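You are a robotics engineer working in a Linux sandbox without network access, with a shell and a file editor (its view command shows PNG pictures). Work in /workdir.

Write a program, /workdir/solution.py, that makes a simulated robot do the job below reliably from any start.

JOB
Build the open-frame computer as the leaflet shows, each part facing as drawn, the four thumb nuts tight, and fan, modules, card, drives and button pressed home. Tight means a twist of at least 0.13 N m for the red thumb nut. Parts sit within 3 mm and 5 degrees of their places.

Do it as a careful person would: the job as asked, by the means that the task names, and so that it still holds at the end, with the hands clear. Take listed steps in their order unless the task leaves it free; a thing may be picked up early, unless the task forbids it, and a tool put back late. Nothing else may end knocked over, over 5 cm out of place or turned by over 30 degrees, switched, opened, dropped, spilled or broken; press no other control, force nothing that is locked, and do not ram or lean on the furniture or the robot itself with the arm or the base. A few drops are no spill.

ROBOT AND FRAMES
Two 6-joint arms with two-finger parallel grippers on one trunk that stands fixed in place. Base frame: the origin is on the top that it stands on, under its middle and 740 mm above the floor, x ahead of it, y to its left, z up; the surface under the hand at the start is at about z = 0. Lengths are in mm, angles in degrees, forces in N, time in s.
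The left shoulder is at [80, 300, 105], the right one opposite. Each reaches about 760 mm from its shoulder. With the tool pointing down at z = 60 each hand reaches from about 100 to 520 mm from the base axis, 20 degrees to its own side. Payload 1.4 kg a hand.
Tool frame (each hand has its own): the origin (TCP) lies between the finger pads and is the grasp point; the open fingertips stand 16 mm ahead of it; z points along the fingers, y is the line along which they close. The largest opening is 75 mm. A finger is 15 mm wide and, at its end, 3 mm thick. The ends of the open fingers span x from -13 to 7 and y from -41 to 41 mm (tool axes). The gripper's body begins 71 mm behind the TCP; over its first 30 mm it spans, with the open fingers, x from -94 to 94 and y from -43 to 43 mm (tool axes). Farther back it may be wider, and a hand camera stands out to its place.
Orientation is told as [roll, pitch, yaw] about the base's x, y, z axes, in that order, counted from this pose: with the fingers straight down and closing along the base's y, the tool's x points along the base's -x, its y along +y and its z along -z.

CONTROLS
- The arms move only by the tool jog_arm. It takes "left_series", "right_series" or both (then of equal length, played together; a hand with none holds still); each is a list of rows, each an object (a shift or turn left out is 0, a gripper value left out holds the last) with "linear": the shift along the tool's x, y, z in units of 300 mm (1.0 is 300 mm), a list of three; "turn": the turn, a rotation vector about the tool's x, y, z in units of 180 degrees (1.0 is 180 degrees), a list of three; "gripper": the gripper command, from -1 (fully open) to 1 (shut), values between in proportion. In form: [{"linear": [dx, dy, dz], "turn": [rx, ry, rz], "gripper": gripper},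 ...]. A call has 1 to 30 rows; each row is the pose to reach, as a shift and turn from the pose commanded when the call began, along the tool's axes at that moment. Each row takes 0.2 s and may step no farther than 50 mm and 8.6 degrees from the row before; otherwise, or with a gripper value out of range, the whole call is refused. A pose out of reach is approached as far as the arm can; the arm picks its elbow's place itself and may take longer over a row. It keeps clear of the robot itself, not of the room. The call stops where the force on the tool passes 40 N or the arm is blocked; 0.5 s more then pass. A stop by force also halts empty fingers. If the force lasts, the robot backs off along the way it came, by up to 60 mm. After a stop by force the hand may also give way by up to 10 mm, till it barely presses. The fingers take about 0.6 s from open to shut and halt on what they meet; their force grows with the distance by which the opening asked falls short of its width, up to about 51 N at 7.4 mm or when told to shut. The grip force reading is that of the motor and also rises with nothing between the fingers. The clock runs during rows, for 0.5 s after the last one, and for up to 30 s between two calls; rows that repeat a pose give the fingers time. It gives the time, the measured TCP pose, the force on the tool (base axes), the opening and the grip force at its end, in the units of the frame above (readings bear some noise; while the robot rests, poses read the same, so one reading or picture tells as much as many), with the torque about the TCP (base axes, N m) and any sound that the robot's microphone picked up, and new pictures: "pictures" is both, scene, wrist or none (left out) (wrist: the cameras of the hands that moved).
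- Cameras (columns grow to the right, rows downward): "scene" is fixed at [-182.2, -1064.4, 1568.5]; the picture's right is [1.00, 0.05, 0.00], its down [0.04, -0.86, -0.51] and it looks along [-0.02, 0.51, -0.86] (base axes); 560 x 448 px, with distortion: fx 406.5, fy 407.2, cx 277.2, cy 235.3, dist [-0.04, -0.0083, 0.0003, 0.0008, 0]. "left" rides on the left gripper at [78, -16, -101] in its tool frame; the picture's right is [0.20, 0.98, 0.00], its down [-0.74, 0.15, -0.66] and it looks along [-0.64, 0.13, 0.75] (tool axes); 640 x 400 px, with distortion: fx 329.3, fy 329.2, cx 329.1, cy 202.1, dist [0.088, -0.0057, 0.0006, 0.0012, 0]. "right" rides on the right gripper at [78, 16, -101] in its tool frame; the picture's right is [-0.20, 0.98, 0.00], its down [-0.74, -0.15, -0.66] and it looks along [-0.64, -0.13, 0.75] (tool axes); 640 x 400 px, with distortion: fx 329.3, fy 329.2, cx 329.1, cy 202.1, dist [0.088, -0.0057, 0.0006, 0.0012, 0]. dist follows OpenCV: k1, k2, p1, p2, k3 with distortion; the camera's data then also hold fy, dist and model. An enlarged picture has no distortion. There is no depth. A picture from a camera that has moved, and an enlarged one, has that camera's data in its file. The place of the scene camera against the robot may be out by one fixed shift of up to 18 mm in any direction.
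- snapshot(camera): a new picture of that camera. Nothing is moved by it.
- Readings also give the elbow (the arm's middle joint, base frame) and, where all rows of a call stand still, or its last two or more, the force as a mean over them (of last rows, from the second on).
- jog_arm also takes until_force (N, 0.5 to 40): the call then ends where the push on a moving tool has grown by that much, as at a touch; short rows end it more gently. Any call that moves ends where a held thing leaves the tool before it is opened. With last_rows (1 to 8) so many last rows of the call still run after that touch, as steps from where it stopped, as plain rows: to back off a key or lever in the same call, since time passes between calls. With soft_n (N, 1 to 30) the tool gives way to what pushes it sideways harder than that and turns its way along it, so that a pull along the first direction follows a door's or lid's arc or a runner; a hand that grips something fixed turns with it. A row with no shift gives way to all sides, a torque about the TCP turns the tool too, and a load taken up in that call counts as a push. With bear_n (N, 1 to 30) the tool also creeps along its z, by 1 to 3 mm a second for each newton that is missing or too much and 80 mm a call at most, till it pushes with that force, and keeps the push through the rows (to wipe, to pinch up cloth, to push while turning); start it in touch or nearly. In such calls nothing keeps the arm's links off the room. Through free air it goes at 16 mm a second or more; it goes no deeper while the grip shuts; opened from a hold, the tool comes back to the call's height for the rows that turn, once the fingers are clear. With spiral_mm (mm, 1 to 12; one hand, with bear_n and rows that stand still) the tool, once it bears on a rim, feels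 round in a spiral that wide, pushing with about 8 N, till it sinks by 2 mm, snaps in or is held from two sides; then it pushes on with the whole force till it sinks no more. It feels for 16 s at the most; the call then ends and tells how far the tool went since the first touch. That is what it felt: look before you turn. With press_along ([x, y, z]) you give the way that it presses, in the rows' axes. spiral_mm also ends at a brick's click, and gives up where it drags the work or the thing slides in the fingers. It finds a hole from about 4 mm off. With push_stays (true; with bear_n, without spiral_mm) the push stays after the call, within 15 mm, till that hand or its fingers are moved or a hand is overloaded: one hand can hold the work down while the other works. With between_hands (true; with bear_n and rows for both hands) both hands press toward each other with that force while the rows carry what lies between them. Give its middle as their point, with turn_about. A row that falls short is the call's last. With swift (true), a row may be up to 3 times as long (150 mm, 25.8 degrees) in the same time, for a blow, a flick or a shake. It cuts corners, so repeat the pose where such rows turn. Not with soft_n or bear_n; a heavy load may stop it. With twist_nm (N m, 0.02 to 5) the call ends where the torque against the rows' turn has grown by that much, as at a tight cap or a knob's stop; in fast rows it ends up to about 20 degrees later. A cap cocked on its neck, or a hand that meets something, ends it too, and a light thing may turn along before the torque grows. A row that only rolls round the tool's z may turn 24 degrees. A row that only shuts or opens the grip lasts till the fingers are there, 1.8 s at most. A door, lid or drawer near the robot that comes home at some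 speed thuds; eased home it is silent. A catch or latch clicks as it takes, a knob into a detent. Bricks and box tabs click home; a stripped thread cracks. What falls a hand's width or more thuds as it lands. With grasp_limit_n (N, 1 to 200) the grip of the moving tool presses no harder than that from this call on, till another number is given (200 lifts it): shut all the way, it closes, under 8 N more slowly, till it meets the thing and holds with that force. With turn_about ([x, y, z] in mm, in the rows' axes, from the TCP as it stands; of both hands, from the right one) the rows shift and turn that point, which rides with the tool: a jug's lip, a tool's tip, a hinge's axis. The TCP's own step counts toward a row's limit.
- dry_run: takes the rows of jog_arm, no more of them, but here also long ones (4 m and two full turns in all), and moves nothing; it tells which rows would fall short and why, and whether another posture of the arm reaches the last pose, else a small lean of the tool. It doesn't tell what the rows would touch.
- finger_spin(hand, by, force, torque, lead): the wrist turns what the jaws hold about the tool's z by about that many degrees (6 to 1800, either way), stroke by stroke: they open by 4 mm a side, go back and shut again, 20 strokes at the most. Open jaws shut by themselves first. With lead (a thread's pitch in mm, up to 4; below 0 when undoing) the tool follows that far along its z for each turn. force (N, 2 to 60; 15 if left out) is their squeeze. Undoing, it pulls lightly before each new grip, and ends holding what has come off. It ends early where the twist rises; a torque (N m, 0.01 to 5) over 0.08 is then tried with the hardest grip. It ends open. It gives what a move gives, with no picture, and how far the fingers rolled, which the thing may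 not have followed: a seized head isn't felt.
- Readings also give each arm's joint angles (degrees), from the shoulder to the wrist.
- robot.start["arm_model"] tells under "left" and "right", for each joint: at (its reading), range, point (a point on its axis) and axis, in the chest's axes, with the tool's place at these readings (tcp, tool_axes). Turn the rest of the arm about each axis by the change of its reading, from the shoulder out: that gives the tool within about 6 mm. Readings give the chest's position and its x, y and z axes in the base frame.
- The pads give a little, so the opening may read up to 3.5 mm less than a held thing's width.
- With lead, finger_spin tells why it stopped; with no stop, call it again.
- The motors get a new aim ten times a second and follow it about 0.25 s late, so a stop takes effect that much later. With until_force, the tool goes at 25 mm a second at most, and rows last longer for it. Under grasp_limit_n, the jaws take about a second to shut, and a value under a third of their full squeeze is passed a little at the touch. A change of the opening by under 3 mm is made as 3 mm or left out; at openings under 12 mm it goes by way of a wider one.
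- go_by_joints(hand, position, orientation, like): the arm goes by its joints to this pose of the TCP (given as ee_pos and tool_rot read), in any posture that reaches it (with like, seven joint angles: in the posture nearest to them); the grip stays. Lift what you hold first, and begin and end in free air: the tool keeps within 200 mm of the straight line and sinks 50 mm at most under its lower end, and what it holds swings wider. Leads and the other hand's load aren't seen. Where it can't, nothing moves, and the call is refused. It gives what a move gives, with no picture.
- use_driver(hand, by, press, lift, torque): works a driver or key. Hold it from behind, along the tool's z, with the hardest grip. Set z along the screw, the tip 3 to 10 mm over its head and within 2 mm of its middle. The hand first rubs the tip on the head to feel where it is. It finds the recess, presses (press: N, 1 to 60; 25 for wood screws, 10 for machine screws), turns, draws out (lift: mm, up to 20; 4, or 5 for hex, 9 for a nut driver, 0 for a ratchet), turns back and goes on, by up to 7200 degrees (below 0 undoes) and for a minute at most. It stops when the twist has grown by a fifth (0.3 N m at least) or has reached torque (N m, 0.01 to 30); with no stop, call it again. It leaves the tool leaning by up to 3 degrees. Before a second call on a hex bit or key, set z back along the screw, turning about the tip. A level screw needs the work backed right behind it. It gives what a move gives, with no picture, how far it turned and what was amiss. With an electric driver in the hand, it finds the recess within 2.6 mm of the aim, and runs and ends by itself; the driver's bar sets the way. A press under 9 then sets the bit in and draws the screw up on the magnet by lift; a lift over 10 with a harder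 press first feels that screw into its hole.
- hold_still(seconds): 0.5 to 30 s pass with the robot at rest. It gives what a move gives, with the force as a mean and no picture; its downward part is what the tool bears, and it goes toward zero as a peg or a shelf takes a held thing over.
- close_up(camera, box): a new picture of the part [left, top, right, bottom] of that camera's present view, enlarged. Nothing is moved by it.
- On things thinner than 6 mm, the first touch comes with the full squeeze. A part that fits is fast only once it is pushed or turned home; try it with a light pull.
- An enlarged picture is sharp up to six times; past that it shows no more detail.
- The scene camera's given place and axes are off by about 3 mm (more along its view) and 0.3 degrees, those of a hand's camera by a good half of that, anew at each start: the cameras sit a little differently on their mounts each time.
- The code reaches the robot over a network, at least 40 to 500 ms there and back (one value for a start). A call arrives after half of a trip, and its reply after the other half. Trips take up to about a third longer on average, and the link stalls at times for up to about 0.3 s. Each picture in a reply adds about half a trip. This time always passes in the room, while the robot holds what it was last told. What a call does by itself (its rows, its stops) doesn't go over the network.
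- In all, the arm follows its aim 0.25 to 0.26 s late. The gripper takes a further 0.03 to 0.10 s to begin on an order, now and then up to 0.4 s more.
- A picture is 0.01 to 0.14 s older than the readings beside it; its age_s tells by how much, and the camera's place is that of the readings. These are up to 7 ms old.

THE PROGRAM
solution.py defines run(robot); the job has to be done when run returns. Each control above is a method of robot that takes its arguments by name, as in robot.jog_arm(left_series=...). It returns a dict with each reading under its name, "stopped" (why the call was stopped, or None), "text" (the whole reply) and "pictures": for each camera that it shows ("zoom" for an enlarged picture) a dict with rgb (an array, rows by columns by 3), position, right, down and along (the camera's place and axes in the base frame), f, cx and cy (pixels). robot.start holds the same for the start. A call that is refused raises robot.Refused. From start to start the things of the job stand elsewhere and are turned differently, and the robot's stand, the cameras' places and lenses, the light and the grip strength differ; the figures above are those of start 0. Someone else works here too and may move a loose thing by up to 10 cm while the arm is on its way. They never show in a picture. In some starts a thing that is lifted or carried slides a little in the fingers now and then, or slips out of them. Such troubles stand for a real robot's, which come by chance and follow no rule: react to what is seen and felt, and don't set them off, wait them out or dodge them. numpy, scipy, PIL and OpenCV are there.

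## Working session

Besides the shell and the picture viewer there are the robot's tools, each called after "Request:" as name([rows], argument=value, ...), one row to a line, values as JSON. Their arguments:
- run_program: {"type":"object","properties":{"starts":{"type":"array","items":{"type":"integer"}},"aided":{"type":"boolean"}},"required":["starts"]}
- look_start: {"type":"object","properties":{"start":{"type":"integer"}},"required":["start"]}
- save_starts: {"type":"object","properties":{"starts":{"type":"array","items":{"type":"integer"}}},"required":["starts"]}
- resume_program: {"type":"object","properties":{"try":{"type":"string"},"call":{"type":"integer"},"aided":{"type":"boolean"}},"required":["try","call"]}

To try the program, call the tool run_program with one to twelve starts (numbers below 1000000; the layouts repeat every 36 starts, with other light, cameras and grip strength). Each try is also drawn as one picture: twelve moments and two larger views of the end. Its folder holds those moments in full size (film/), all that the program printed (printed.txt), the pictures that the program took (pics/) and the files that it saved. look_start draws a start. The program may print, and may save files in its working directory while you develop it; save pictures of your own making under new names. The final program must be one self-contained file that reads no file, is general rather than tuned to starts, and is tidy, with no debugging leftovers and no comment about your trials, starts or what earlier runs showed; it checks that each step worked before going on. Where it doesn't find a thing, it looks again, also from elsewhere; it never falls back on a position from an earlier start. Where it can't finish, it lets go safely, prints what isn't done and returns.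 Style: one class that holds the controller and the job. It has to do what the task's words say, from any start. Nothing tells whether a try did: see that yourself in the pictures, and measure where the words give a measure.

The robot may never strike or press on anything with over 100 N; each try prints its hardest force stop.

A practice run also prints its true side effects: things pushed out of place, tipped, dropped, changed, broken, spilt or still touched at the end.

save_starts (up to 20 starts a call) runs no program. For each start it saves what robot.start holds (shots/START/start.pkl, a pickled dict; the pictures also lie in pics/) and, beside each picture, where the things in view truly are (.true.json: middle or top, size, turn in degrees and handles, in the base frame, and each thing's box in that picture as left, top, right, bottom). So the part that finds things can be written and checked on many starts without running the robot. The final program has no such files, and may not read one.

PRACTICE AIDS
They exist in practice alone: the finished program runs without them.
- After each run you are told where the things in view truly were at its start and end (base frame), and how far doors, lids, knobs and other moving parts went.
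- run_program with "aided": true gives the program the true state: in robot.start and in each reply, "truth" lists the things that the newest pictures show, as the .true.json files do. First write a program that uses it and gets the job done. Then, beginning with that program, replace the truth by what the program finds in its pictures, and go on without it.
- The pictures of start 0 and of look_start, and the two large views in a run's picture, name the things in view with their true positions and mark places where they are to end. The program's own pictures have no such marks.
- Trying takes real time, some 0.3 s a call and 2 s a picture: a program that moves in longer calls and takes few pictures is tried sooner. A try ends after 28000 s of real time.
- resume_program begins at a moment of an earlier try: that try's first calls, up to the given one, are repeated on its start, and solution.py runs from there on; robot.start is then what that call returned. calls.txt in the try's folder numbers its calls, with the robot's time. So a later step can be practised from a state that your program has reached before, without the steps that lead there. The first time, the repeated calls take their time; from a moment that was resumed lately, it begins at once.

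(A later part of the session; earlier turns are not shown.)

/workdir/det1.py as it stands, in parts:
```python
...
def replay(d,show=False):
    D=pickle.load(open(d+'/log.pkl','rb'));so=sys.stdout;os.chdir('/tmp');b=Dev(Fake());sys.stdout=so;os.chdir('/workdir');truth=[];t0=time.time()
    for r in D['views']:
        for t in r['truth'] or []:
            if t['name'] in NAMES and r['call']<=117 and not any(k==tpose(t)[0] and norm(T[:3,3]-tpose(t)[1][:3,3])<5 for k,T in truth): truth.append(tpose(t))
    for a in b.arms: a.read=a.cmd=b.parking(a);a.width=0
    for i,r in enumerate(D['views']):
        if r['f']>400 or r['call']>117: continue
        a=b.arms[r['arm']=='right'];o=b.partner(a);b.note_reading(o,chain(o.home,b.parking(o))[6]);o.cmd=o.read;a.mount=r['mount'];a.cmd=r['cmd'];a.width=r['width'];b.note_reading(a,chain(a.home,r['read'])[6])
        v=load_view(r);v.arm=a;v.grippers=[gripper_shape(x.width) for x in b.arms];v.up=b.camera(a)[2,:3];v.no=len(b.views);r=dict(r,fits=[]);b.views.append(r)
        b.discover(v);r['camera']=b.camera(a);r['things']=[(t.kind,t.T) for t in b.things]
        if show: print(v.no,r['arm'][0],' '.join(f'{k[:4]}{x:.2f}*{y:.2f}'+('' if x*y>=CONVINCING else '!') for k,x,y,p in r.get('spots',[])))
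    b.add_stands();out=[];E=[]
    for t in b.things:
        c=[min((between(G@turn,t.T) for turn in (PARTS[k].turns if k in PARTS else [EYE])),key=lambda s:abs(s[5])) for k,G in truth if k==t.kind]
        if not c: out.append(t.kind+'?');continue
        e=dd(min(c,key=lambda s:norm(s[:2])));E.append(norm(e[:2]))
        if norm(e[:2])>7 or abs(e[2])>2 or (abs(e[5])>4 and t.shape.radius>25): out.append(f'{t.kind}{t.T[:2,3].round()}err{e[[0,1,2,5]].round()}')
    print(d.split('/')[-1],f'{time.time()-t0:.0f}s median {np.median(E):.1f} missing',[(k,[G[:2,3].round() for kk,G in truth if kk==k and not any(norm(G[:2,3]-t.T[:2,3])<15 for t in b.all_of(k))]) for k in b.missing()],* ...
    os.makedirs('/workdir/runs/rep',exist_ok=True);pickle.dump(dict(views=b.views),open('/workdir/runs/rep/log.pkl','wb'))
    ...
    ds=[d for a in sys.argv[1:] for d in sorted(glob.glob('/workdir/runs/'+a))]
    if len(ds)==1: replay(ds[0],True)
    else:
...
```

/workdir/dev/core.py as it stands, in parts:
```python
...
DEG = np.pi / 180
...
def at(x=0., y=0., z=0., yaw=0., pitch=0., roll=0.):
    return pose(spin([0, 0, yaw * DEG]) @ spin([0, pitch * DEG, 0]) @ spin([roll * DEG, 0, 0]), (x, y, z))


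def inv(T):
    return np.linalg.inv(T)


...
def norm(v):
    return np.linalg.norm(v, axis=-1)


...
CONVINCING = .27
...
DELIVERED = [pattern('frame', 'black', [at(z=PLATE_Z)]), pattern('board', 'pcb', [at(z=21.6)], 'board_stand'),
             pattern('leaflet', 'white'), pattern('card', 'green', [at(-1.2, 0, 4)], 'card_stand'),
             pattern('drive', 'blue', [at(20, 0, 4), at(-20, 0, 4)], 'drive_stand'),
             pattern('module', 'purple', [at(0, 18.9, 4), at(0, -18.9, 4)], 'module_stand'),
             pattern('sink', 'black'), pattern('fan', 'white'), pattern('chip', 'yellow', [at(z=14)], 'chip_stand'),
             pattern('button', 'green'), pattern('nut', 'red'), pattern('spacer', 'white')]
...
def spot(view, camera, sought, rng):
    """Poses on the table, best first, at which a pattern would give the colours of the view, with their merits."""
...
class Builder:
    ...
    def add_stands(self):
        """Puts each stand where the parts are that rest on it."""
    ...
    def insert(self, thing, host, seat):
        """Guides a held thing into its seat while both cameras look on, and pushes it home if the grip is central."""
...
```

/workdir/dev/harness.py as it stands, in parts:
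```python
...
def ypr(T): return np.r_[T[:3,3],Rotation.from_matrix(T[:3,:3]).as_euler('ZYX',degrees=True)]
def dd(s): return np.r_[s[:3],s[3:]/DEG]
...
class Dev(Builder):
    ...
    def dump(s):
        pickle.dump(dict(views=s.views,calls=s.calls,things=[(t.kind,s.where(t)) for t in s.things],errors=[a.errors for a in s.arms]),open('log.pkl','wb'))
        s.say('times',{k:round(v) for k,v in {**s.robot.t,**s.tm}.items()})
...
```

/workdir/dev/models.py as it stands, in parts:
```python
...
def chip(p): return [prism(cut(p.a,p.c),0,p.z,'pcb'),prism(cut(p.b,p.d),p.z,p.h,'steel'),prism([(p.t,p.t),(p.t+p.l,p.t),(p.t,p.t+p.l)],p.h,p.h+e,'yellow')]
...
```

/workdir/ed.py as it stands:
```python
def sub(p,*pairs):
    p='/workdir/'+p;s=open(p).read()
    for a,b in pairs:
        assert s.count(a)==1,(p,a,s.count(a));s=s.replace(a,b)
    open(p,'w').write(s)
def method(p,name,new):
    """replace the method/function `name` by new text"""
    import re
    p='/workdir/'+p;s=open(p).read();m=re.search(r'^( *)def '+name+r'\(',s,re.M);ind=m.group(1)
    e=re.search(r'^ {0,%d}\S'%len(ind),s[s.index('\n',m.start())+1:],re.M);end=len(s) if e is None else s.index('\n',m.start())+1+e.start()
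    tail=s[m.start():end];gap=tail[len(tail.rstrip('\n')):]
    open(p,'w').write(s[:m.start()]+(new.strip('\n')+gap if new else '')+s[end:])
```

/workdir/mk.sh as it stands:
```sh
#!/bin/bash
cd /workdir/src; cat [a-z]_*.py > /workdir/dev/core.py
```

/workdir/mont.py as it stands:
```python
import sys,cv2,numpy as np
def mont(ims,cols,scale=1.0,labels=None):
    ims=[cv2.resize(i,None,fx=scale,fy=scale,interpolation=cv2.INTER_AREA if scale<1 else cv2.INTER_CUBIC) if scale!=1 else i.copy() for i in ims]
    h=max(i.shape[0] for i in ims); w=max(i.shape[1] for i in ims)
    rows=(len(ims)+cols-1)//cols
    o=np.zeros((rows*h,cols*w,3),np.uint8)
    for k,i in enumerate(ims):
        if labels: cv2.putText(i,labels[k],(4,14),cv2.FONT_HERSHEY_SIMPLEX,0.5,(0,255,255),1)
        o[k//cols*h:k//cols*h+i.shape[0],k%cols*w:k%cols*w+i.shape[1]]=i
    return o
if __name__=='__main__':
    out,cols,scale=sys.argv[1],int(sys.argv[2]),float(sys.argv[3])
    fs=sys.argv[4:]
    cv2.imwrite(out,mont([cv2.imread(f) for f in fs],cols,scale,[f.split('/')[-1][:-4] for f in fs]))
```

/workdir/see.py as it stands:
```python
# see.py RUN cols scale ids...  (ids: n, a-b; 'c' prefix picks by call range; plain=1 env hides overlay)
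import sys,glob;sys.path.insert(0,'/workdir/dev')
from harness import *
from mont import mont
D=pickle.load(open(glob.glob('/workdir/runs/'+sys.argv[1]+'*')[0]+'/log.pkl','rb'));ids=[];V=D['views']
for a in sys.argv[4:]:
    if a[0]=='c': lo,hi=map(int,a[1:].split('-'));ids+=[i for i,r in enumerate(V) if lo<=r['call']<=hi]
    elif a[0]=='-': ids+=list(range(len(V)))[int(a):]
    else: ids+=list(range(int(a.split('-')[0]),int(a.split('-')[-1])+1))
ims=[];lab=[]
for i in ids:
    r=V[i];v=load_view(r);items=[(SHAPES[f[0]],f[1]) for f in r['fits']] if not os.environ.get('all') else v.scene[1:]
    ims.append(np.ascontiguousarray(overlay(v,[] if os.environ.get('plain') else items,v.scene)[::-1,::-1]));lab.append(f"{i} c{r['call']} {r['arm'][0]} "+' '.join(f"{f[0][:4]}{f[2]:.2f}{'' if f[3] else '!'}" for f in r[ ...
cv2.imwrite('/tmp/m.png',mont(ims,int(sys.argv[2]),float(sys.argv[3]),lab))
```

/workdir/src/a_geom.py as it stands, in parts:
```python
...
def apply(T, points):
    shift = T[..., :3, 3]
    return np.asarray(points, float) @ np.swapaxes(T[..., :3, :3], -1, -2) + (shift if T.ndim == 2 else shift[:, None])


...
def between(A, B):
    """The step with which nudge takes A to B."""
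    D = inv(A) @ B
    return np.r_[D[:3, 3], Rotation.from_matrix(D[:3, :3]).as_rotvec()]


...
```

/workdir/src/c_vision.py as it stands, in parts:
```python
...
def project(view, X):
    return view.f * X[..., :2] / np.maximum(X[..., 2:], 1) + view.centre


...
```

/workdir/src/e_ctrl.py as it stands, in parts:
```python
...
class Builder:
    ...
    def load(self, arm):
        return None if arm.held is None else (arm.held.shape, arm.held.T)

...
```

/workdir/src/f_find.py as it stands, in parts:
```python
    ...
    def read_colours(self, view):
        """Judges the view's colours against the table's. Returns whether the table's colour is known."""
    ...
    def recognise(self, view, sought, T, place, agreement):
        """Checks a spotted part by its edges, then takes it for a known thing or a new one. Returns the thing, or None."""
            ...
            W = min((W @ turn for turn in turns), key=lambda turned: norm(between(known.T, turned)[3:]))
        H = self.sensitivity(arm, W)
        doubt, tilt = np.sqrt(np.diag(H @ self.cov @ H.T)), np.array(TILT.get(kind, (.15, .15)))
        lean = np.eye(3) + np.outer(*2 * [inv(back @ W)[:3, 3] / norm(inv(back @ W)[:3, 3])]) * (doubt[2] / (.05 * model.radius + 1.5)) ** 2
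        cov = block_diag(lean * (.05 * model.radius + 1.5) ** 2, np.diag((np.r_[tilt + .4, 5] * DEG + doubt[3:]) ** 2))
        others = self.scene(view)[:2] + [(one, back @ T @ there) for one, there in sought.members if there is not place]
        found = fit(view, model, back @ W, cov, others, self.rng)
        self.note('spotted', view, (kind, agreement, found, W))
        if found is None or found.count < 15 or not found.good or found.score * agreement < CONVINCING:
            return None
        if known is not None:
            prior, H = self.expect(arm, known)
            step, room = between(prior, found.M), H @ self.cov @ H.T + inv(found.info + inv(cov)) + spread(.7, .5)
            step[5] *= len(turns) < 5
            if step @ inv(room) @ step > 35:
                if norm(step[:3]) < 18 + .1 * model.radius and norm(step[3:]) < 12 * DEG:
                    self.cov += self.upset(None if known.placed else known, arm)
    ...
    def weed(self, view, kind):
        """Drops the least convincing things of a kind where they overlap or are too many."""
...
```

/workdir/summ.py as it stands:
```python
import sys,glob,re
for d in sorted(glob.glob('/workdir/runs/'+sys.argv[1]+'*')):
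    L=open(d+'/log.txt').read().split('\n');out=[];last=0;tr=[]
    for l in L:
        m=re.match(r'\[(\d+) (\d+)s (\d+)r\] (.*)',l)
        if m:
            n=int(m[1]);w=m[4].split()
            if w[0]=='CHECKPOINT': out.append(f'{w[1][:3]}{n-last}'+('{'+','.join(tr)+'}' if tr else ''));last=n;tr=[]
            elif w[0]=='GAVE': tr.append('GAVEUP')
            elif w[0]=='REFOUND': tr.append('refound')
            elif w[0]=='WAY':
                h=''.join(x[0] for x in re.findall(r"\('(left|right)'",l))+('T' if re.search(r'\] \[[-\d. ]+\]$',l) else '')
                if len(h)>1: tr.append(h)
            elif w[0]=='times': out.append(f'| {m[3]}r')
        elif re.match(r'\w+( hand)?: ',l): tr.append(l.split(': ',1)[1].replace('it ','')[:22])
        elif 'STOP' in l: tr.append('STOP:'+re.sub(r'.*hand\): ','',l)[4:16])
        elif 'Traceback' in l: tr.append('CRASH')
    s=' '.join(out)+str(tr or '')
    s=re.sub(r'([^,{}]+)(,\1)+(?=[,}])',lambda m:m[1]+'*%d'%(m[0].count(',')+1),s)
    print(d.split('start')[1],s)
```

```bash
cd /workdir; python summ.py 036 | cut -c1-420; for s in 45 42 37 41; do echo == $s; grep -E "chip" runs/036_start$s/log.txt | cut -c1-150 | head -12; done
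```

```text
36 sur117 spa260{does not go in} spa212{does not go in} spa210{does not go in} spa204{does not go in,is out of reach*7,GAVEUP} | 1155r['its place is out of re', 'its place is out of re', 'its place is out of re']
37 sur141 spa41 spa50 spa44 spa45 boa61 nut186 nut155 chi875{does not go in*8,GAVEUP} | 2064r['no way to the table', 'no way to the table', 'no way to the table']
38 sur116 spa85{is not where was seen,refound,is not where was seen,refound,is not where was seen,refound,is not where was seen,refound,is not where was seen,refound,is not where was seen,refound,is not where was seen,refound,is not where was seen,GAVEUP} | 431r
39 sur116 spa50 spa45 spa63 spa63 boa65 nut175 nut154 chi777{does not go in*8,GAVEUP} | 2111r['row 1 steps farther th', 'found no way there; no'*4, 'found no way there; no']
40 sur116 spa47 spa47 spa44 spa39 boa83{STOP:held thing l,slipped out of the fin,refound} nut281 nut163 chi873{does not go in*8,GAVEUP} | 2102r
41 sur268 spa97 spa56 spa57 spa56 boa64 nut227 nut148 chi54 sin70 nut154 nut144 fan55 mod196{is not where was seen,refound,is not where was seen,refound,is not where was seen,refound,does not snap in*5,GAVEUP} | 2024r
42 sur116 spa48 spa44 spa45 spa57 boa50 nut159 nut161 chi47 sin43 nut158 nut156 fan54 mod43 mod54 car97{rlr} but47 dri45 dri57 | 2011r
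43 sur116 spa42 spa54 spa56 spa44 boa54 nut179 nut156 chi843{does not go in*8,GAVEUP} | 2033r
44 sur116 spa62 spa47 spa45 spa58 boa63 nut173 nut155 chi766{does not go in*8,GAVEUP} | 2108r['row 1 steps farther th', 'found no way there; no'*2, 'row 1 steps farther th']
45 sur116 spa45 spa43 spa42 spa167{does not go in} boa82 nut181 nut149 chi749{does not go in*8,GAVEUP} | 2059r
46 sur191 spa82 spa48 spa45 spa64 boa55 nut172 nut183 chi1075{does not go in*8,GAVEUP} | 2270r['no way to the table', 'no way to the table', 'no way to the table']
47 sur116 spa123 spa52 spa67 spa52 boa56 nut185 nut169 chi912{does not go in*8,GAVEUP} | 2222r['row 1 steps farther th', 'found no way there; no'*2, 'row 1 steps farther th']
== 45
[825 1280s 971r] WAY chip [ 335. -284.  -91.] 2.0 [('right', 18, [0, 0, 6, 90, -5, 0])] 
[853 1323s 1010r]   settled chip [-0.8   0.9   9.66 -0.02  0.09 -0.94] F [0.8, 0.3, -0.5] w 36.1 v262
[856 1327s 1017r]   dipped chip [-0.2  -0.27  2.65 -0.8  -0.74 -0.83] F [-2.6, -3.1, 3.7] w 36.1 v264
[858 1331s 1022r]   pressed chip [ 0.3  -0.41  2.52  0.3   0.38 -0.28] F [3.3, 2.4, 4.2] w 36.1 v264
[861 1332s 1027r]   down chip [ 0.17 -0.21  2.67  0.27  0.51 -0.09] F [2.7, 2.9, 3.5] w 36.1 v266
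[871 1342s 1039r]   settled chip [-0.81  0.99  8.65  0.4   0.51  0.54] F [-0.1, 0.1, 0.4] w 36.1 v272
[874 1345s 1043r]   dipped chip [-0.2   0.37  2.59 -0.31 -0.18  0.63] F [-2.4, -3.0, 4.9] w 36.1 v274
[876 1350s 1048r]   pressed chip [ 0.02 -0.15  2.4   0.52  0.31 -0.24] F [2.0, 1.3, 4.2] w 36.1 v274
[879 1351s 1054r]   down chip [-0.04  0.57  2.76  0.51  0.39 -0.36] F [2.8, 1.6, 1.4] w 36.1 v276
[885 1357s 1062r]   settled chip [-0.61  0.58  8.25  0.02  0.19 -0.2 ] F [0.2, -1.0, -0.4] w 36.1 v280
[888 1360s 1067r]   dipped chip [-0.22 -0.28  2.71 -0.61 -0.45 -0.13] F [-2.2, -2.9, 3.0] w 36.1 v282
[890 1364s 1071r]   pressed chip [ 0.55 -0.39  2.67  0.29  0.46 -0.03] F [2.3, 3.2, 4.3] w 36.1 v282
== 42
[680 1239s 924r] WAY chip [ 347. -258. -112.] 2.3 [('right', 31, [0, 0, 6, 180, -5, 0])] 
[715 1302s 953r]   settled chip [-0.56 -0.93  8.77 -0.2   0.41 -0.12] F [0.4, 0.2, 0.6] w 36.2 v201
[718 1306s 958r]   dipped chip [ 0.41 -0.08  1.07  0.89 -0.34 -0.12] F [-2.3, -2.2, 2.7] w 36.2 v203
[720 1312s 963r]   pressed chip [-0.32  0.23  0.46 -0.24  0.26  0.13] F [2.8, 4.1, 4.4] w 36.2 v203
[723 1313s 968r]   down chip [ 0.16 -0.08  0.74 -0.3   0.26  0.12] F [3.1, 3.4, 2.5] w 36.2 v205
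[727 1319s 975r]   released chip [ 0.23 -0.11  0.01 -0.08 -0.02  0.06] F [-0.7, -1.2, -1.0] w 45.2 v207
[727 1319s 975r] DONE chip est [ 0.23 -0.11  0.01 -0.08 -0.02  0.06] true [array([ 0.39,  0.05, -0.14,  0.51])] False
[727 1319s 975r] CHECKPOINT chip
== 37
[723 1152s 874r] WAY chip [338. -43. -87.] 2.3 [('left', 4, [0, 0, 6, 0, -10, 0])] 
[759 1201s 902r]   settled chip [ 0.81  1.97  9.82  0.39 -0.32 -0.9 ] F [1.3, 1.0, 0.1] w 36.4 v206
[762 1205s 906r]   dipped chip [ 0.43  0.32  2.44 -1.34  0.42 -1.03] F [-3.7, 1.8, 5.9] w 36.4 v208
[764 1210s 910r]   pressed chip [-0.12 -0.12  2.69  0.49 -0.36  0.09] F [1.4, -0.2, 5.4] w 36.4 v208
[767 1211s 914r]   down chip [ 0.12  0.15  2.68  0.59 -0.24  0.13] F [-0.1, -0.8, 4.4] w 36.4 v210
[784 1229s 927r]   settled chip [ 0.45  1.29  8.19  0.7  -0.27  1.01] F [0.6, 0.2, 0.8] w 36.4 v218
[787 1231s 930r]   dipped chip [-0.67  0.57  2.1  -0.64  0.41  1.06] F [-3.0, 0.7, 6.5] w 36.4 v220
[789 1235s 935r]   pressed chip [ 0.8  -0.51  2.34  0.67 -0.33 -0.08] F [3.2, 0.7, 5.8] w 36.4 v220
[792 1237s 939r]   down chip [ 0.02  0.4   2.62  0.78 -0.16 -0.16] F [1.7, -0.7, 4.4] w 36.4 v222
[807 1251s 951r]   settled chip [ 0.54  1.72  7.52  0.42 -0.1  -0.29] F [0.3, -0.8, -0.9] w 36.4 v230
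[810 1254s 955r]   dipped chip [ 0.18  0.38  2.24 -0.83  0.4  -0.35] F [-2.9, 1.0, 6.9] w 36.4 v232
[812 1259s 960r]   pressed chip [ 0.29 -0.27  2.44  0.6  -0.26  0.13] F [2.6, -1.2, 5.5] w 36.4 v232
== 41
[973 1536s 1154r] WAY chip [ 413. -511.  -79.] 2.1 [('right', 18, [0, 0, 6, 90, -5, 0])] 
[1016 1598s 1201r]   settled chip [-0.56  1.41 10.66  0.07  0.14 -0.12] F [0.8, 0.1, -0.6] w 36.2 v315
[1019 1602s 1206r]   dipped chip [ 0.43  0.06 -0.05 -1.8  -0.65 -0.25] F [-3.1, -0.1, 3.3] w 36.2 v317
[1020 1605s 1211r]   pressed chip [ 0.05 -0.33 -0.11 -2.08 -0.71 -0.17] F [-3.2, -0.8, 5.2] w 36.2 v317
[1023 1607s 1215r]   down chip [ 0.14  0.33 -0.14 -2.17 -0.77 -0.26] F [-3.6, -0.4, 4.1] w 36.2 v319
[1027 1612s 1222r]   released chip [-4.28  0.16 -4.25  0.41 -5.4   1.9 ] F [0.3, -0.3, -0.1] w 45.2 v321
[1027 1612s 1222r] DONE chip est [-4.28  0.16 -4.25  0.41 -5.4   1.9 ] true [array([-0.02,  0.04, -0.27,  0.36])] False
[1027 1612s 1222r] CHECKPOINT chip
```

```bash
cd /workdir; cat > /tmp/a.py <<'E'
import sys,glob,re;sys.path.insert(0,'/workdir/dev')
from harness import *
for s in (37,39,40,41,42,43,44,45,46,47):
    d=f'/workdir/runs/036_start{s}';D=pickle.load(open(d+'/log.pkl','rb'));L=open(d+'/log.txt').read()
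    ms=re.findall(r'down chip \[(.*?)\].* v(\d+)',L)[:2];arm=re.findall(r"WAY chip.*\('(\w+)'.*?(\[.*?\])",L)[0]
    for m in ms:
        r=D['views'][int(m[1])];tool=r['camera']@inv(r['mount']) if r['arm']==arm[0] else r['other'][1]
        C=[T for k,T in r['things'] if k=='chip'][0];M=inv(C)@tool
        tips=apply(M,[(x,y,z) for y in(-19.5,19.5) for x,z in((-6.3,15),(5.7,15),(-3,16),(4,16))])
        print(s,arm,'h',m[0],'tips z',tips[:,2].reshape(2,4).min(1),'xy',tips[:,:2].mean(0))
E
python /tmp/a.py; plain=1 python see.py 036_start45 2 1 265 266
```

```text
37 ('left', '[0, 0, 6, 0, -10, 0]') h  0.12  0.15  2.68  0.59 -0.24  0.13 tips z [-0.34  0.1 ] xy [1.   1.32]
37 ('left', '[0, 0, 6, 0, -10, 0]') h  0.02  0.4   2.62  0.78 -0.16 -0.16 tips z [-0.62 -0.16] xy [1.15 1.36]
39 ('left', '[0, 0, 6, 0, -15, 0]') h  0.27  0.65  3.45  0.67 -0.06  0.37 tips z [-2.32 -2.55] xy [1.67 0.02]
39 ('left', '[0, 0, 6, 0, -15, 0]') h  0.21  0.2   3.37  0.73 -0.13  0.19 tips z [-2.44 -2.68] xy [1.75 0.02]
40 ('left', '[0, 0, 6, 0, -10, 0]') h -0.73  0.13  3.54  0.87 -0.03  0.46 tips z [-2.55 -2.56] xy [0.37 0.04]
40 ('left', '[0, 0, 6, 0, -10, 0]') h  0.02  0.16  3.62  0.93 -0.13  0.24 tips z [-2.39 -2.42] xy [ 0.25 -0.03]
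41 ('right', '[0, 0, 6, 90, -5, 0]') h  0.14  0.33 -0.14 -2.17 -0.77 -0.26 tips z [0.68 0.38] xy [-0.13 -0.42]
42 ('right', '[0, 0, 6, 180, -5, 0]') h  0.16 -0.08  0.74 -0.3   0.26  0.12 tips z [-0.31 -0.62] xy [0.67 0.02]
43 ('right', '[0, 0, 7, 180, -20, 0]') h -0.35  0.29  3.03  0.52  0.51  0.   tips z [-1.59 -2.  ] xy [-0.95 -0.04]
43 ('right', '[0, 0, 7, 180, -20, 0]') h  0.38 -0.12  3.07  0.37  0.45 -0.06 tips z [-1.52 -1.94] xy [-0.9  -0.02]
44 ('left', '[0, 0, 6, 90, -5, 0]') h -0.38  0.53  2.78  0.74 -0.2   0.32 tips z [-0.06  0.03] xy [ 0.1  -0.67]
44 ('left', '[0, 0, 6, 90, -5, 0]') h -0.19  0.14  2.74  0.69 -0.11  0.18 tips z [-0.03  0.05] xy [ 0.12 -0.73]
45 ('right', '[0, 0, 6, 90, -5, 0]') h  0.17 -0.21  2.67  0.27  0.51 -0.09 tips z [-2.38 -2.38] xy [0.03 0.37]
45 ('right', '[0, 0, 6, 90, -5, 0]') h -0.04  0.57  2.76  0.51  0.39 -0.36 tips z [-2.32 -2.31] xy [0.02 0.23]
46 ('left', '[0, 0, 7, 0, -20, 0]') h  0.85 -0.31  2.2   0.29 -0.33  0.4  tips z [-1.16 -1.21] xy [1.94 0.05]
46 ('left', '[0, 0, 7, 0, -20, 0]') h  1.14 -0.23  2.15  0.28 -0.29  0.26 tips z [-1.42 -1.48] xy [2.16 0.04]
47 ('left', '[0, 0, 6, 0, -15, 0]') h  0.32 -0.23  2.08 -0.07 -0.74  0.12 tips z [-1.13 -1.27] xy [ 1.81 -0.08]
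47 ('left', '[0, 0, 6, 0, -15, 0]') h -0.4   0.19  2.05 -0.02 -0.44  0.08 tips z [-1.12 -1.26] xy [ 1.87 -0.09]
```

View /tmp/m.png

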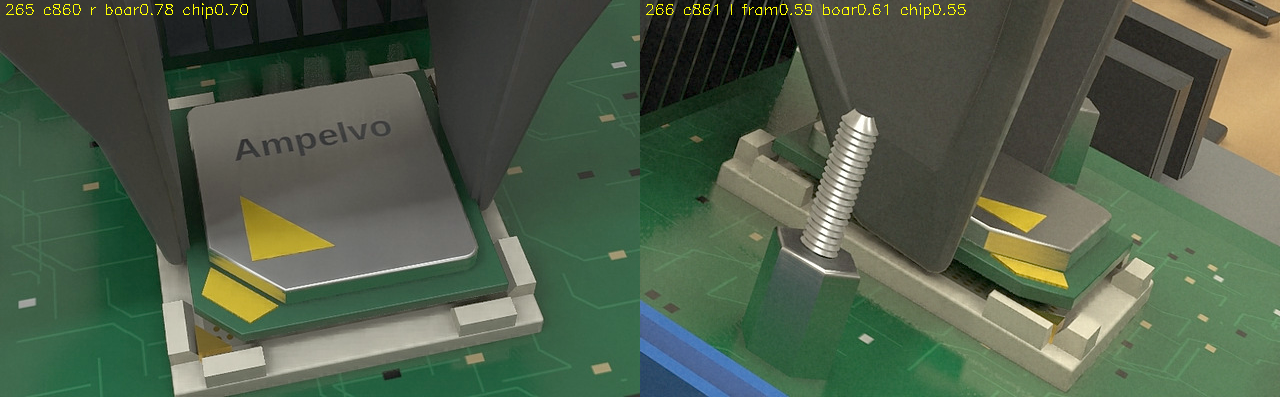

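```bash
cd /workdir; plain=1 python see.py 036_start37 2 1 209 210; cp /tmp/m.png /tmp/m1.png; grep "down chip" runs/036_start44/log.txt | head -1;  v=$(grep "down chip" runs/036_start44/log.txt | head -1 | sed 's/.* v//'); plain=1 python see.py 036_start44 2 1 $((v-1)) $v; python -c "
import cv2,numpy as np
cv2.imwrite('/tmp/m.png',np.vstack([cv2.imread('/tmp/m1.png'),cv2.imread('/tmp/m.png')]))"
```

```text
[761 1290s 980r]   down chip [-0.38  0.53  2.78  0.74 -0.2   0.32] F [1.6, 0.6, 2.8] w 36.2 v209
```

View /tmp/m.png

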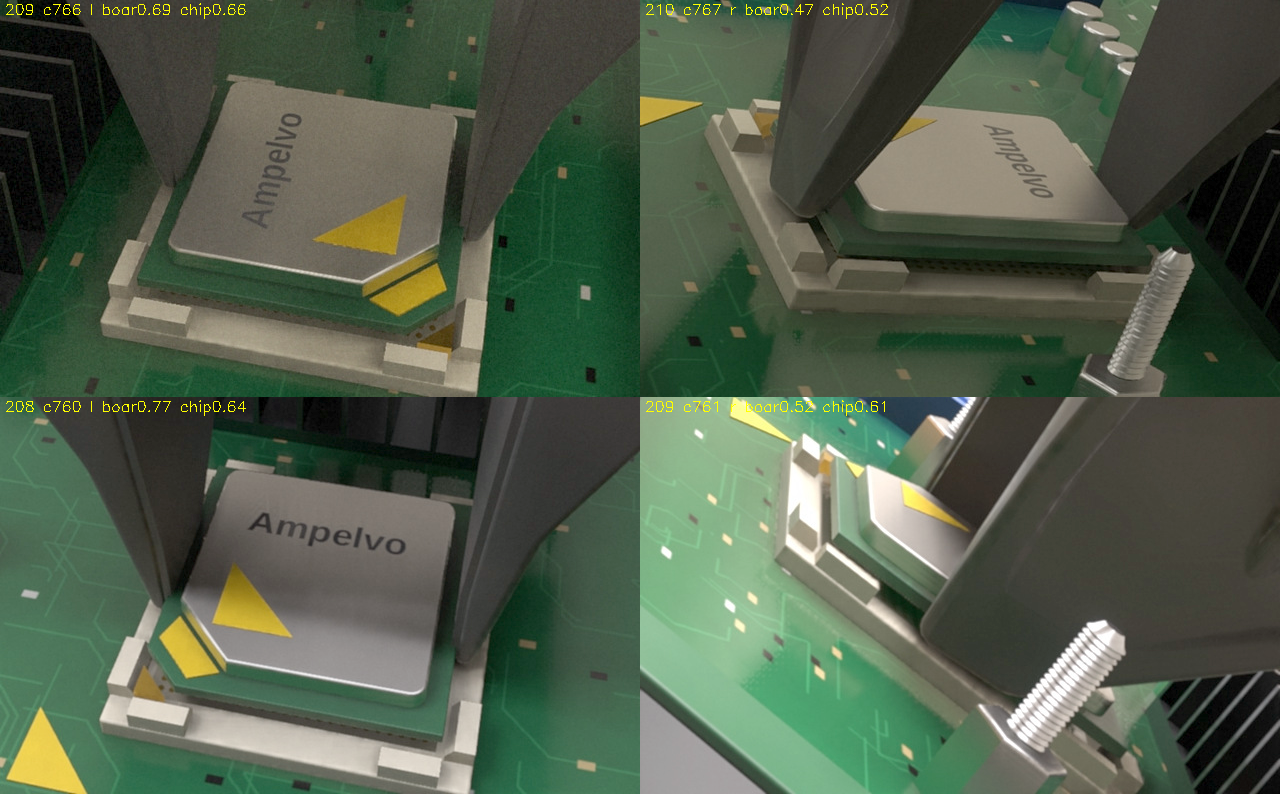

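```bash
cd /workdir; grep times runs/036_start42/log.txt runs/036_start41/log.txt runs/035_start21/log.txt; grep -vE "settled|dipped|KEY" runs/036_start41/log.txt | tail -42 | cut -c1-170 | head -30; cat runs/036_start42/calls.txt | awk '{print $3}' | sort | uniq -c | sort -rn | head -5; head -3 runs/036_start42/calls.txt | cut -c1-150
```

```text
runs/036_start42/log.txt:[1488 2729s 2011r] times {'go_by_joints': 61, 'close_up': 273, 'jog_arm': 1171, 'snapshot': 69, 'route': 20, 'fit': 302}
runs/036_start41/log.txt:[1649 2644s 2024r] times {'go_by_joints': 63, 'close_up': 227, 'jog_arm': 1031, 'snapshot': 95, 'route': 25, 'fit': 476}
runs/035_start21/log.txt:[1560 2563s 581r] times {'go_by_joints': 14, 'jog_arm': 336, 'snapshot': 12, 'close_up': 85, 'route': 3, 'fit': 102}
[1446 2327s 1778r]   pressed fan [ -0.34  -1.62  -4.1    0.32  -1.61 -89.7 ] F [-4.6, -2.0, 25.6] w 55.0 v431
[1450 2332s 1782r]   home fan [ -0.55  -0.22  -0.31   0.48  -0.38 -89.96] F [-0.6, -0.4, -1.4] w 63.0 v432
[1450 2332s 1782r] DONE fan est [ 0.22 -0.55 -0.31  0.55  0.06  0.03] true [array([   0.46,    0.29,   -0.94, -179.92])] True
[1450 2332s 1782r] CHECKPOINT fan
[1450 2332s 1783r] WAY module [475.  47. -91.] 4.1 [('left', 38, [-36, 0, 26, 0, -30, 0])] 
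module: it is not where it was seen
[1465 2362s 1796r] REFOUND {'name': 'ram module', 'centre': [473.0, 45.0, 21.0], 'size': [133.0, 7.0, 34.0], 'yaw': -90.0, 'tilt': 4, 'foot_top_z': [4.0, 38.0]} last [475
[1465 2362s 1797r] WAY module [473.  46. -90.] 3.5 [('left', 68, [-18, 0, 26, 0, -30, 0])] 
module: it is not where it was seen
[1478 2385s 1808r] REFOUND {'name': 'ram module', 'centre': [473.0, 45.0, 21.0], 'size': [133.0, 7.0, 34.0], 'yaw': -90.0, 'tilt': 4, 'foot_top_z': [4.0, 38.0]} last [473
[1478 2385s 1809r] WAY module [473.  45. -90.] 3.4 [('left', 68, [-18, 0, 26, 0, -30, 0])] 
module: it is not where it was seen
[1489 2405s 1818r] REFOUND {'name': 'ram module', 'centre': [473.0, 45.0, 21.0], 'size': [133.0, 7.0, 34.0], 'yaw': -90.0, 'tilt': 4, 'foot_top_z': [4.0, 38.0]} last [473
[1489 2405s 1820r] WAY module [473.  45. -90.] 3.4 [('left', 68, [-18, 0, 26, 0, -30, 0])] 
[1540 2489s 1918r]   pressed module [ 2.54 -0.05  5.97 -0.44 -0.69 -0.  ] F [-1.6, 4.1, 4.8] w 5.8 v463
[1543 2490s 1926r]   felt module [ 1.15  0.81  5.75 -0.65 -0.46  0.33] F [-3.3, 5.1, 0.8] w 5.8 v465
[1544 2495s 1927r]   pressed module [ 1.84  0.84  5.47 -0.6  -0.56  0.19] F [-1.9, 3.5, 5.6] w 5.8 v465
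[1547 2496s 1933r]   down module [ 1.22  1.28  5.61 -0.7  -0.58  0.38] F [-3.0, 4.0, 1.7] w 5.8 v467
[1551 2502s 1940r]   released module [ 2.64  2.43  3.26 -2.22 -4.27 -0.59] F [-0.4, -0.6, 0.2] w 13.8 v469
[1565 2528s 1952r]   regrip module [ 2.64 -0.32  4.34 -4.77 -4.01 -0.28] F [-0.2, -0.5, 0.4] w 5.8 v473
[1567 2532s 1955r]   pressed module [ 4.78 -2.33  0.9  -5.47 -4.75 -0.34] F [-0.2, -0.8, 30.6] w 5.8 v473
[1571 2537s 1959r]   home module [ 3.37 -0.33  3.98 -5.02 -5.22 -0.27] F [0.8, 0.1, -0.3] w 13.8 v474
module: it does not snap in
[1584 2553s 1969r]   regrip module [ 3.75 -0.36  4.46 -4.9  -5.34  0.12] F [1.0, -0.8, 1.0] w 5.8 v478
[1586 2557s 1971r]   pressed module [ 6.13 -1.91  1.19 -5.73 -6.26  0.16] F [-0.5, -2.1, 28.8] w 5.8 v478
[1590 2562s 1975r]   home module [ 4.13 -0.13  4.55 -5.07 -5.56  0.01] F [-0.5, -0.2, -0.2] w 13.8 v479
module: it does not snap in
[1603 2578s 1984r]   regrip module [ 4.12 -0.12  4.86 -4.82 -5.57 -0.16] F [-1.8, -0.7, -0.2] w 5.8 v483
[1605 2581s 1986r]   pressed module [ 6.75 -2.27  1.64 -5.51 -6.44 -0.16] F [-1.5, -1.6, 30.2] w 5.8 v483
[1609 2586s 1991r]   home module [ 4.64  0.02  5.17 -4.92 -5.91  0.01] F [0.6, 0.6, -0.1] w 13.8 v484
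   1488 s
1 0.9 s go_by_joints
2 1.2 s close_up
3 4.3 s jog_arm
```

```bash
cd /workdir; python see.py 036_start41 3 .65 c1455-1460 c1535-1547
```

```text
(no output)
```

View /tmp/m.png

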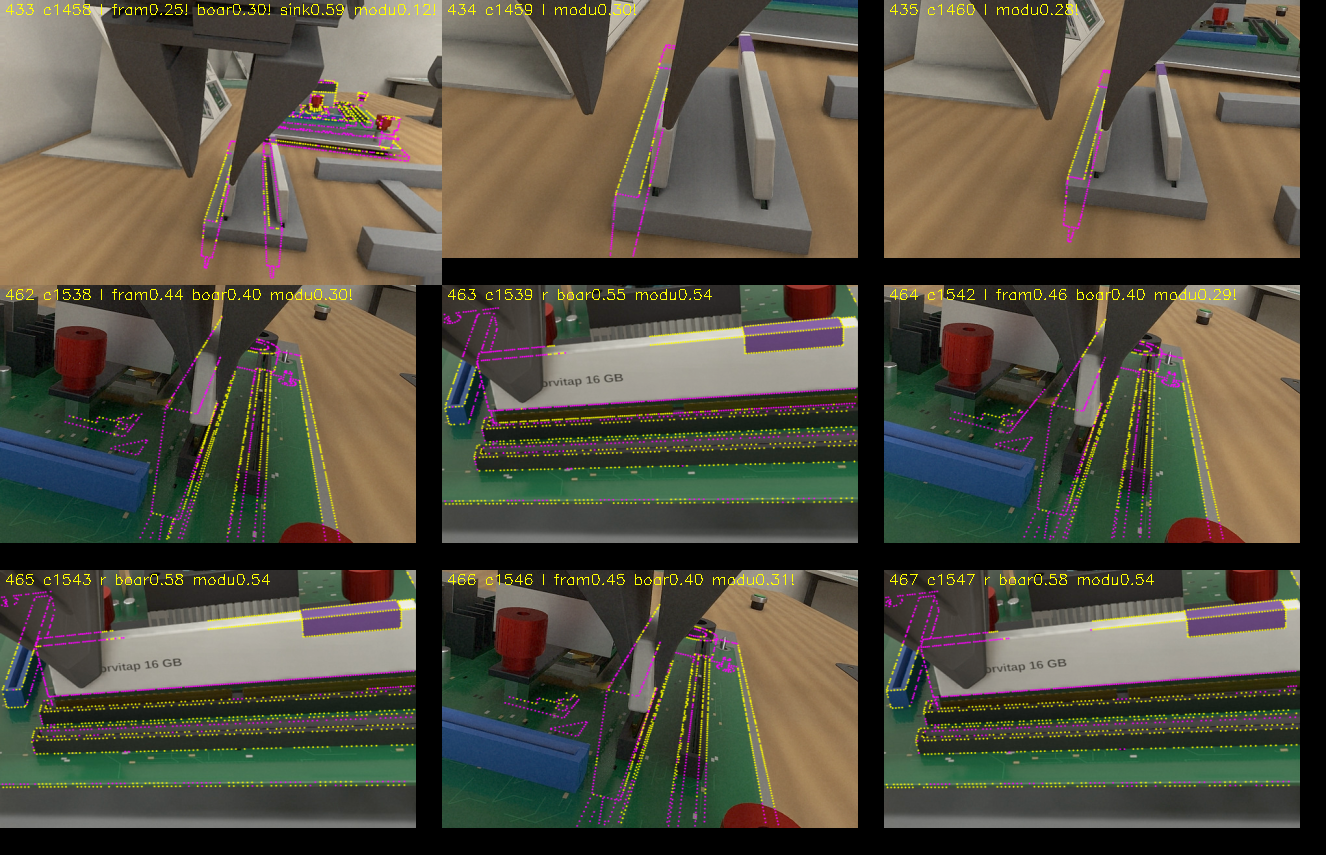

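```bash
cd /workdir; cat > sc.py <<'E'
# sc.py RUN arm lo hi : compact fit scores per view
import sys,glob;sys.path.insert(0,'/workdir/dev')
from harness import *
d=glob.glob('/workdir/runs/'+sys.argv[1]+'*')[0];D=pickle.load(open(d+'/log.pkl','rb'));out=[]
for i,r in enumerate(D['views']):
    if r['arm'][0] in sys.argv[2] and int(sys.argv[3])<=r['call']<=int(sys.argv[4]) and r['fits'] and (len(sys.argv)<6 or r['f']<400):
        out.append(f"{i}{'W' if r['f']<400 else ''}c{r['call']}:"+','.join(f"{f[0][:2]}{int(f[2]*100)}{'' if f[3] else '!'}" for f in r['fits'][:4]))
print(' '.join(out))
E
python sc.py 036_start41 l 0 1460 w; python - <<'E'
import sys,glob;sys.path.insert(0,'/workdir/dev')
from harness import *
for run in ('036_start41','036_start42'):
  fs=sorted(glob.glob(f'/workdir/runs/{run}/ck_*'),key=lambda f:int(f.split('_')[-1][:-4]))
  for f in fs[0:1]+fs[5:6]+fs[12:13]:
    d=pickle.load(open(f,'rb'));a=d['arms'][0];print(f[-16:],a.errors[:6],a.errors[6:12],a.errors[12:18],dd(a.errors[18:24]),dd(a.errors[24:30]))
E
```

```text
3Wc18:dr55,dr16! 4Wc21:bo12!,dr39,dr15! 5Wc24:bo13!,dr49,dr26! 6Wc27:bo14!,mo14!,mo29!,dr69 7Wc30:fr19!,bo9!,ca26!,mo13! 8Wc33:fr4!,si22!,bu18!,nu9! 10Wc40:fr31!,bo6!,si24!,dr47 11Wc43:fr31!,bo20!,mo29!,mo54 12Wc46:bo9!,mo23!,mo32!,dr22! 13Wc49:dr14!,dr8! 37Wc129:bo7!,mo7!,mo17!,dr57 38Wc132:fr17!,bo10!,mo11!,mo10! 39Wc135:fr25!,bo6!,si16!,mo20! 40Wc138:fr21!,bo13!,ca30!,ch9! 41Wc141:fr40,si16!,bu11!,nu5! 42Wc144:fr26!,bo32!,si13!,ch17! 43Wc147:fr17!,bo12!,si22!,mo38 44Wc150:fr25!,bo11!,ca26!,si18! 45Wc153:fr12!,bo13!,mo23!,mo33! 46Wc156:dr15!,dr0! 50Wc169:fr38,bo14!,fa16!,sp0! 51Wc173:fr11!,bo12!,mo32!,mo46 52Wc176:bo6!,mo4!,mo5!,dr13! 53Wc179:dr4! 88Wc287:fr26!,bo12!,si19!,mo28! 129Wc387:fr35,bo11!,sp9!,sp12! 152Wc447:fr23!,bo10!,ca33!,mo39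 173Wc502:fr14!,ca30!,si24!,ch21! 196Wc560:fr26!,bo11!,ca24!,si15! 219Wc623:fr23!,bo12!,ca29!,si22! 280Wc846:fr24!,bo19!,si21!,ch25! 305Wc994:fr19!,bo28!,ca18!,si21! 328Wc1048:fr11!,bo24!,si35,mo26! 361Wc1121:fr28!,bo22!,ca45,si28! 388Wc1273:fr24!,bo51,ca16!,si37 417Wc1414:fr21!,bo27!,ca13!,si31! 433Wc1458:fr25!,bo30!,si58,mo11!
art41/ck_268.pkl [-0.01  1.15 -3.14  2.94 -0.67 -2.81] [-0.4  -0.07 -0.05 -0.14 -0.16 -0.17] [ 0.    0.13  0.11  0.02  0.19 -0.07] [ -9.94 -27.57   2.33   0.72   0.48   0.12] [ 0.82  0.43  0.17  0.05  0.38 -0.08]
art41/ck_598.pkl [ 0.35  1.27 -2.92  1.96 -0.61 -2.95] [-0.42 -0.08 -0.04 -0.15 -0.16 -0.16] [ 0.   -0.26 -0.36 -1.83  0.47 -0.15] [-11.   -30.54   5.46   0.86   0.45   0.15] [ 1.26  0.56 -0.14  0.01  0.08 -0.1 ]
rt41/ck_1450.pkl [ 0.27  1.29 -2.86  1.95 -0.55 -3.11] [-0.41 -0.07 -0.03 -0.15 -0.15 -0.16] [ 0.   -0.27 -0.27 -2.12  0.35 -0.82] [-10.77 -30.8    6.14   0.88   0.43   0.16] [ 1.48  0.22  0.1  -0.02  0.15 -0.04]
art42/ck_116.pkl [-0.07  0.22  0.46  1.76  0.07 -1.58] [-0.34 -0.08 -0.05 -0.13 -0.16 -0.17] [ 0.   -0.02  0.03  0.01 -0.01 -0.2 ] [ 7.24  1.56 -0.24  0.   -0.64  0.03] [ 0.21  0.23  0.07  0.04 -0.23 -0.01]
art42/ck_360.pkl [-0.07  0.21 -0.49  2.02  0.12 -1.62] [-0.36 -0.07 -0.04 -0.1  -0.17 -0.2 ] [ 0.   -0.31 -0.37 -0.89 -0.66 -0.36] [ 6.94  1.52 -3.16  0.01 -0.69  0.03] [ 0.37  0.16 -1.08  0.05 -0.14 -0.02]
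rt42/ck_1138.pkl [-0.07  0.15 -0.1   1.94  0.18 -1.59] [-0.3  -0.07 -0.04 -0.11 -0.18 -0.21] [ 0.   -0.37 -0.03 -1.18 -0.95 -0.87] [ 6.96  1.46 -3.09 -0.05 -0.71  0.03] [ 0.37  0.11 -1.07  0.07 -0.13 -0.02]
```

```bash
cd /workdir; ./mk.sh; python - <<'E'
import re
s=open('det1.py').read()
s=s.replace("""    b.add_stands();out=[];E=[]
""","""    b.add_stands();out=[];E=[]
    pr=[(t.T[:2,3]@[1,1j],min((G[:2,3]@[1,1j] for k,G in truth if k==t.kind),key=lambda z:abs(z-t.T[:2,3]@[1,1j]),default=1e4)) for t in b.things if t.kind!='leaflet'];pr=np.array([p for p in pr if abs(p[0]-p[1])<45])
    a_,b_=pr.T;rot=np.sum((a_-a_.mean())*np.conj(b_-b_.mean()));rot/=abs(rot);sh=a_.mean()-rot*b_.mean();gauge=at(sh.real,sh.imag,0,np.angle(rot)/DEG);truth=[(k,gauge@G) for k,G in truth]
    S=[(k,x,y,any(k==kk and norm(G[:2,3]-p)<(25 if k!='leaflet' else 90) for kk,G in truth)) for r in b.views for k,x,y,p in r.get('spots',[])];pickle.dump(S,open('/tmp/spots_'+d[-2:]+'.pkl','wb'))
""")
s=s.replace("median {np.median(E):.1f} missing'","gauge {ypr(gauge)[[0,1,3]].round(1)} fits {len(S)} true {sum(x[3] for x in S)} median {np.median(E):.1f} missing'")
s=s.replace("replay(ds[0],True)","replay(ds[0],bool(os.environ.get('show')))")
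open('det1.py','w').write(s)
E
python -m cProfile -s cumtime det1.py 036_start39 | grep -E "036_|core.py" | head -16 | cut -c1-200
```

```text
036_start39 137s gauge [13.7 -2.7 -0.1] fits 925 true 122 median 1.8 missing []
       32    0.079    0.002  134.856    4.214 core.py:1282(discover)
      925    0.172    0.000  105.746    0.114 core.py:1249(recognise)
      925   15.519    0.017  100.444    0.109 core.py:484(fit)
     5527    2.902    0.001   55.517    0.010 core.py:417(visible_edges)
     6135   28.502    0.005   50.122    0.008 core.py:389(cast)
      384    1.423    0.004   22.968    0.060 core.py:602(spot)
     2411    0.198    0.000   15.921    0.007 core.py:621(merit)
     2411   10.005    0.004   15.265    0.006 core.py:583(likeness)
     5527    3.476    0.001   12.769    0.002 core.py:445(edge_candidates)
     2795    1.227    0.000    4.700    0.002 core.py:558(portraits)
       32    0.364    0.011    4.132    0.129 core.py:1229(read_colours)
    16321    1.109    0.000    3.630    0.000 core.py:53(between)
    74234    0.187    0.000    3.299    0.000 core.py:71(norm)
    22108    0.878    0.000    3.274    0.000 core.py:453(<genexpr>)
     5990    0.016    0.000    3.090    0.001 core.py:851(tool)
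```

```bash
cd /workdir; python - <<'E'
import pickle,numpy as np
S=pickle.load(open('/tmp/spots_39.pkl','rb'))
for k in sorted({s[0] for s in S}):
    t=sorted((round(s[1],2),round(s[2],2)) for s in S if s[0]==k and s[3]);f=np.array([(s[1],s[2]) for s in S if s[0]==k and not s[3]]).reshape(-1,2)
    print(k,'true',' '.join(f'{int(a*100)}/{int(b*100)}' for a,b in t[:14]),'| false n',len(f),'agree pct',np.percentile(f[:,0],[50,80,95,100]).round(2) if len(f) else '', 'score max',np.sort(f[:,1])[-3:].round(2), 'prod',np.sort(f.prod(1))[-3:].round(2))
E
```

```text
board true 55/65 59/59 60/52 63/50 71/54 76/49 76/50 76/55 76/67 77/56 82/51 | false n 54 agree pct [0.48 0.52 0.58 0.61] score max [0.21 0.23 0.27] prod [0.13 0.13 0.13]
button true 59/57 64/52 65/63 69/60 | false n 0 agree pct  score max [] prod []
card true 49/12 77/52 80/56 83/54 84/66 86/76 87/77 | false n 9 agree pct [0.48 0.51 0.53 0.53] score max [0.14 0.24 0.37] prod [0.07 0.11 0.17]
chip true 61/47 61/54 71/49 73/48 82/50 83/70 | false n 0 agree pct  score max [] prod []
drive true 56/64 56/78 77/63 77/67 79/69 79/76 84/81 84/85 | false n 2 agree pct [0.46 0.46 0.46 0.46] score max [0.15 0.79] prod [0.07 0.36]
fan true 80/43 86/61 88/56 | false n 187 agree pct [0.63 0.66 0.7  0.77] score max [0.28 0.29 0.29] prod [0.2  0.2  0.21]
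frame true 86/64 90/68 91/69 91/70 92/77 93/50 93/56 93/71 96/57 | false n 129 agree pct [0.55 0.65 0.78 0.84] score max [0.3  0.3  0.41] prod [0.17 0.18 0.31]
leaflet true 74/68 76/57 88/4 88/38 93/69 94/71 | false n 77 agree pct [0.75 0.82 0.86 0.91] score max [0.33 0.34 0.35] prod [0.28 0.29 0.29]
module true 75/72 75/72 79/80 79/83 87/75 87/76 92/68 92/77 | false n 0 agree pct  score max [] prod []
nut true 48/27 51/23 55/23 56/21 63/63 63/66 63/69 65/62 67/68 67/68 68/59 68/72 69/65 70/63 | false n 0 agree pct  score max [] prod []
sink true 75/31 77/53 83/34 83/39 89/53 | false n 176 agree pct [0.67 0.72 0.75 0.78] score max [0.33 0.36 0.37] prod [0.23 0.23 0.27]
spacer true 75/53 77/46 77/71 79/50 83/66 83/81 84/65 85/67 85/80 85/88 87/72 88/69 88/72 90/74 | false n 169 agree pct [0.73 0.78 0.83 0.89] score max [0.28 0.29 0.32] prod [0.21 0.23 0.23]
```

```bash
cd /workdir; python - <<'E'
from ed import *
method('src/f_find.py','discover','''
    def discover(self, view, patterns=DELIVERED, patience=2):
        """Finds things in a wide view by their colours."""
        view.matched = []
        for sought in patterns if self.read_colours(view) else ():
            camera, found, failed = self.camera(view.arm), [], []
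            for agreement, T in spot(view, camera, sought, self.rng):
                steps = [between(T, other) for other in failed]
                if agreement < .45 or len(failed) >= patience:
                    break
                if (any(norm(between(T, other)[:3]) < 1.2 * sought.radius for other in found)
                        or any(norm(step[:3]) < .15 * sought.radius and (abs(step[5]) < .3 or sought.radius < 25) for step in steps)):
                    continue
                count = len(view.matched)
                for place in sought.places:
                    drift = self.camera(view.arm) @ inv(camera) @ T
                    level = at(drift[0, 3], drift[1, 3], 0, np.arctan2(drift[1, 0], drift[0, 0]) / DEG)
                    view.matched += filter(None, [self.recognise(view, sought, level, place, agreement)])
                (found if len(view.matched) > count else failed).append(T)
                if len(view.matched) > count:
                    hull = np.concatenate([apply(inv(camera) @ T @ place, model.hull) for model, place in sought.members])
                    outline = cv2.convexHull(project(view, hull[hull[:, 2] > 20]).astype(np.int32))
                    view.unexplained &= cv2.fillConvexPoly(np.zeros(view.open.shape, np.uint8), outline, 1) == 0
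            self.weed(view, sought.kind)
''')
sub('src/f_find.py',("or not found.good or found.score * agreement < CONVINCING:","or not found.good or found.score < .42 or found.score * agreement < CONVINCING:"))
E
./mk.sh; time python det1.py '036*' | cut -c1-330
```

```text
036_start36 72s gauge [-11.5  -6.8  -1.2] fits 362 true 97 median 1.7 missing [] leaflet[ 614. -397.]err[22.  1. -0. -0.]
036_start37 72s gauge [ 0.7 -0.6 -0.8] fits 433 true 126 median 1.9 missing [] leaflet?
036_start39 88s gauge [ 4.8  1.  -0.8] fits 424 true 116 median 1.8 missing []
036_start38 89s gauge [1.  5.1 0.1] fits 436 true 126 median 1.6 missing []
036_start41 83s gauge [-16.9   6.2   0.6] fits 372 true 104 median 2.1 missing [] leaflet? board_stand? card_stand? drive_stand? module_stand? chip_stand?
036_start40 91s gauge [-2.   3.3  0.5] fits 442 true 128 median 2.3 missing [] leaflet[569.  40.]err[91.  5. -0.  0.]
036_start42 94s gauge [-0.5  3.1 -0.4] fits 450 true 143 median 2.2 missing [] board_stand?
036_start43 88s gauge [18.4  3.5  0.2] fits 443 true 123 median 2.5 missing []
036_start44 88s gauge [-10.6  -3.9  -0.8] fits 403 true 114 median 2.0 missing [] leaflet[636.  32.]err[115.  14.  -1.  -3.]
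036_start45 91s gauge [-9.5  2.3 -0. ] fits 444 true 137 median 2.1 missing [] leaflet[ 610. -121.]err[-4. 11. -5.  4.] board_stand?
036_start47 81s gauge [-19.2   4.5  -0.4] fits 421 true 119 median 2.6 missing [] leaflet[823. 721.]err[-587.  209.   -0.   -0.]
036_start46 91s gauge [0.9 4.3 1.1] fits 424 true 111 median 1.6 missing [] leaflet?
real	8m39.960s
user	15m33.896s
sys	0m11.205s
```

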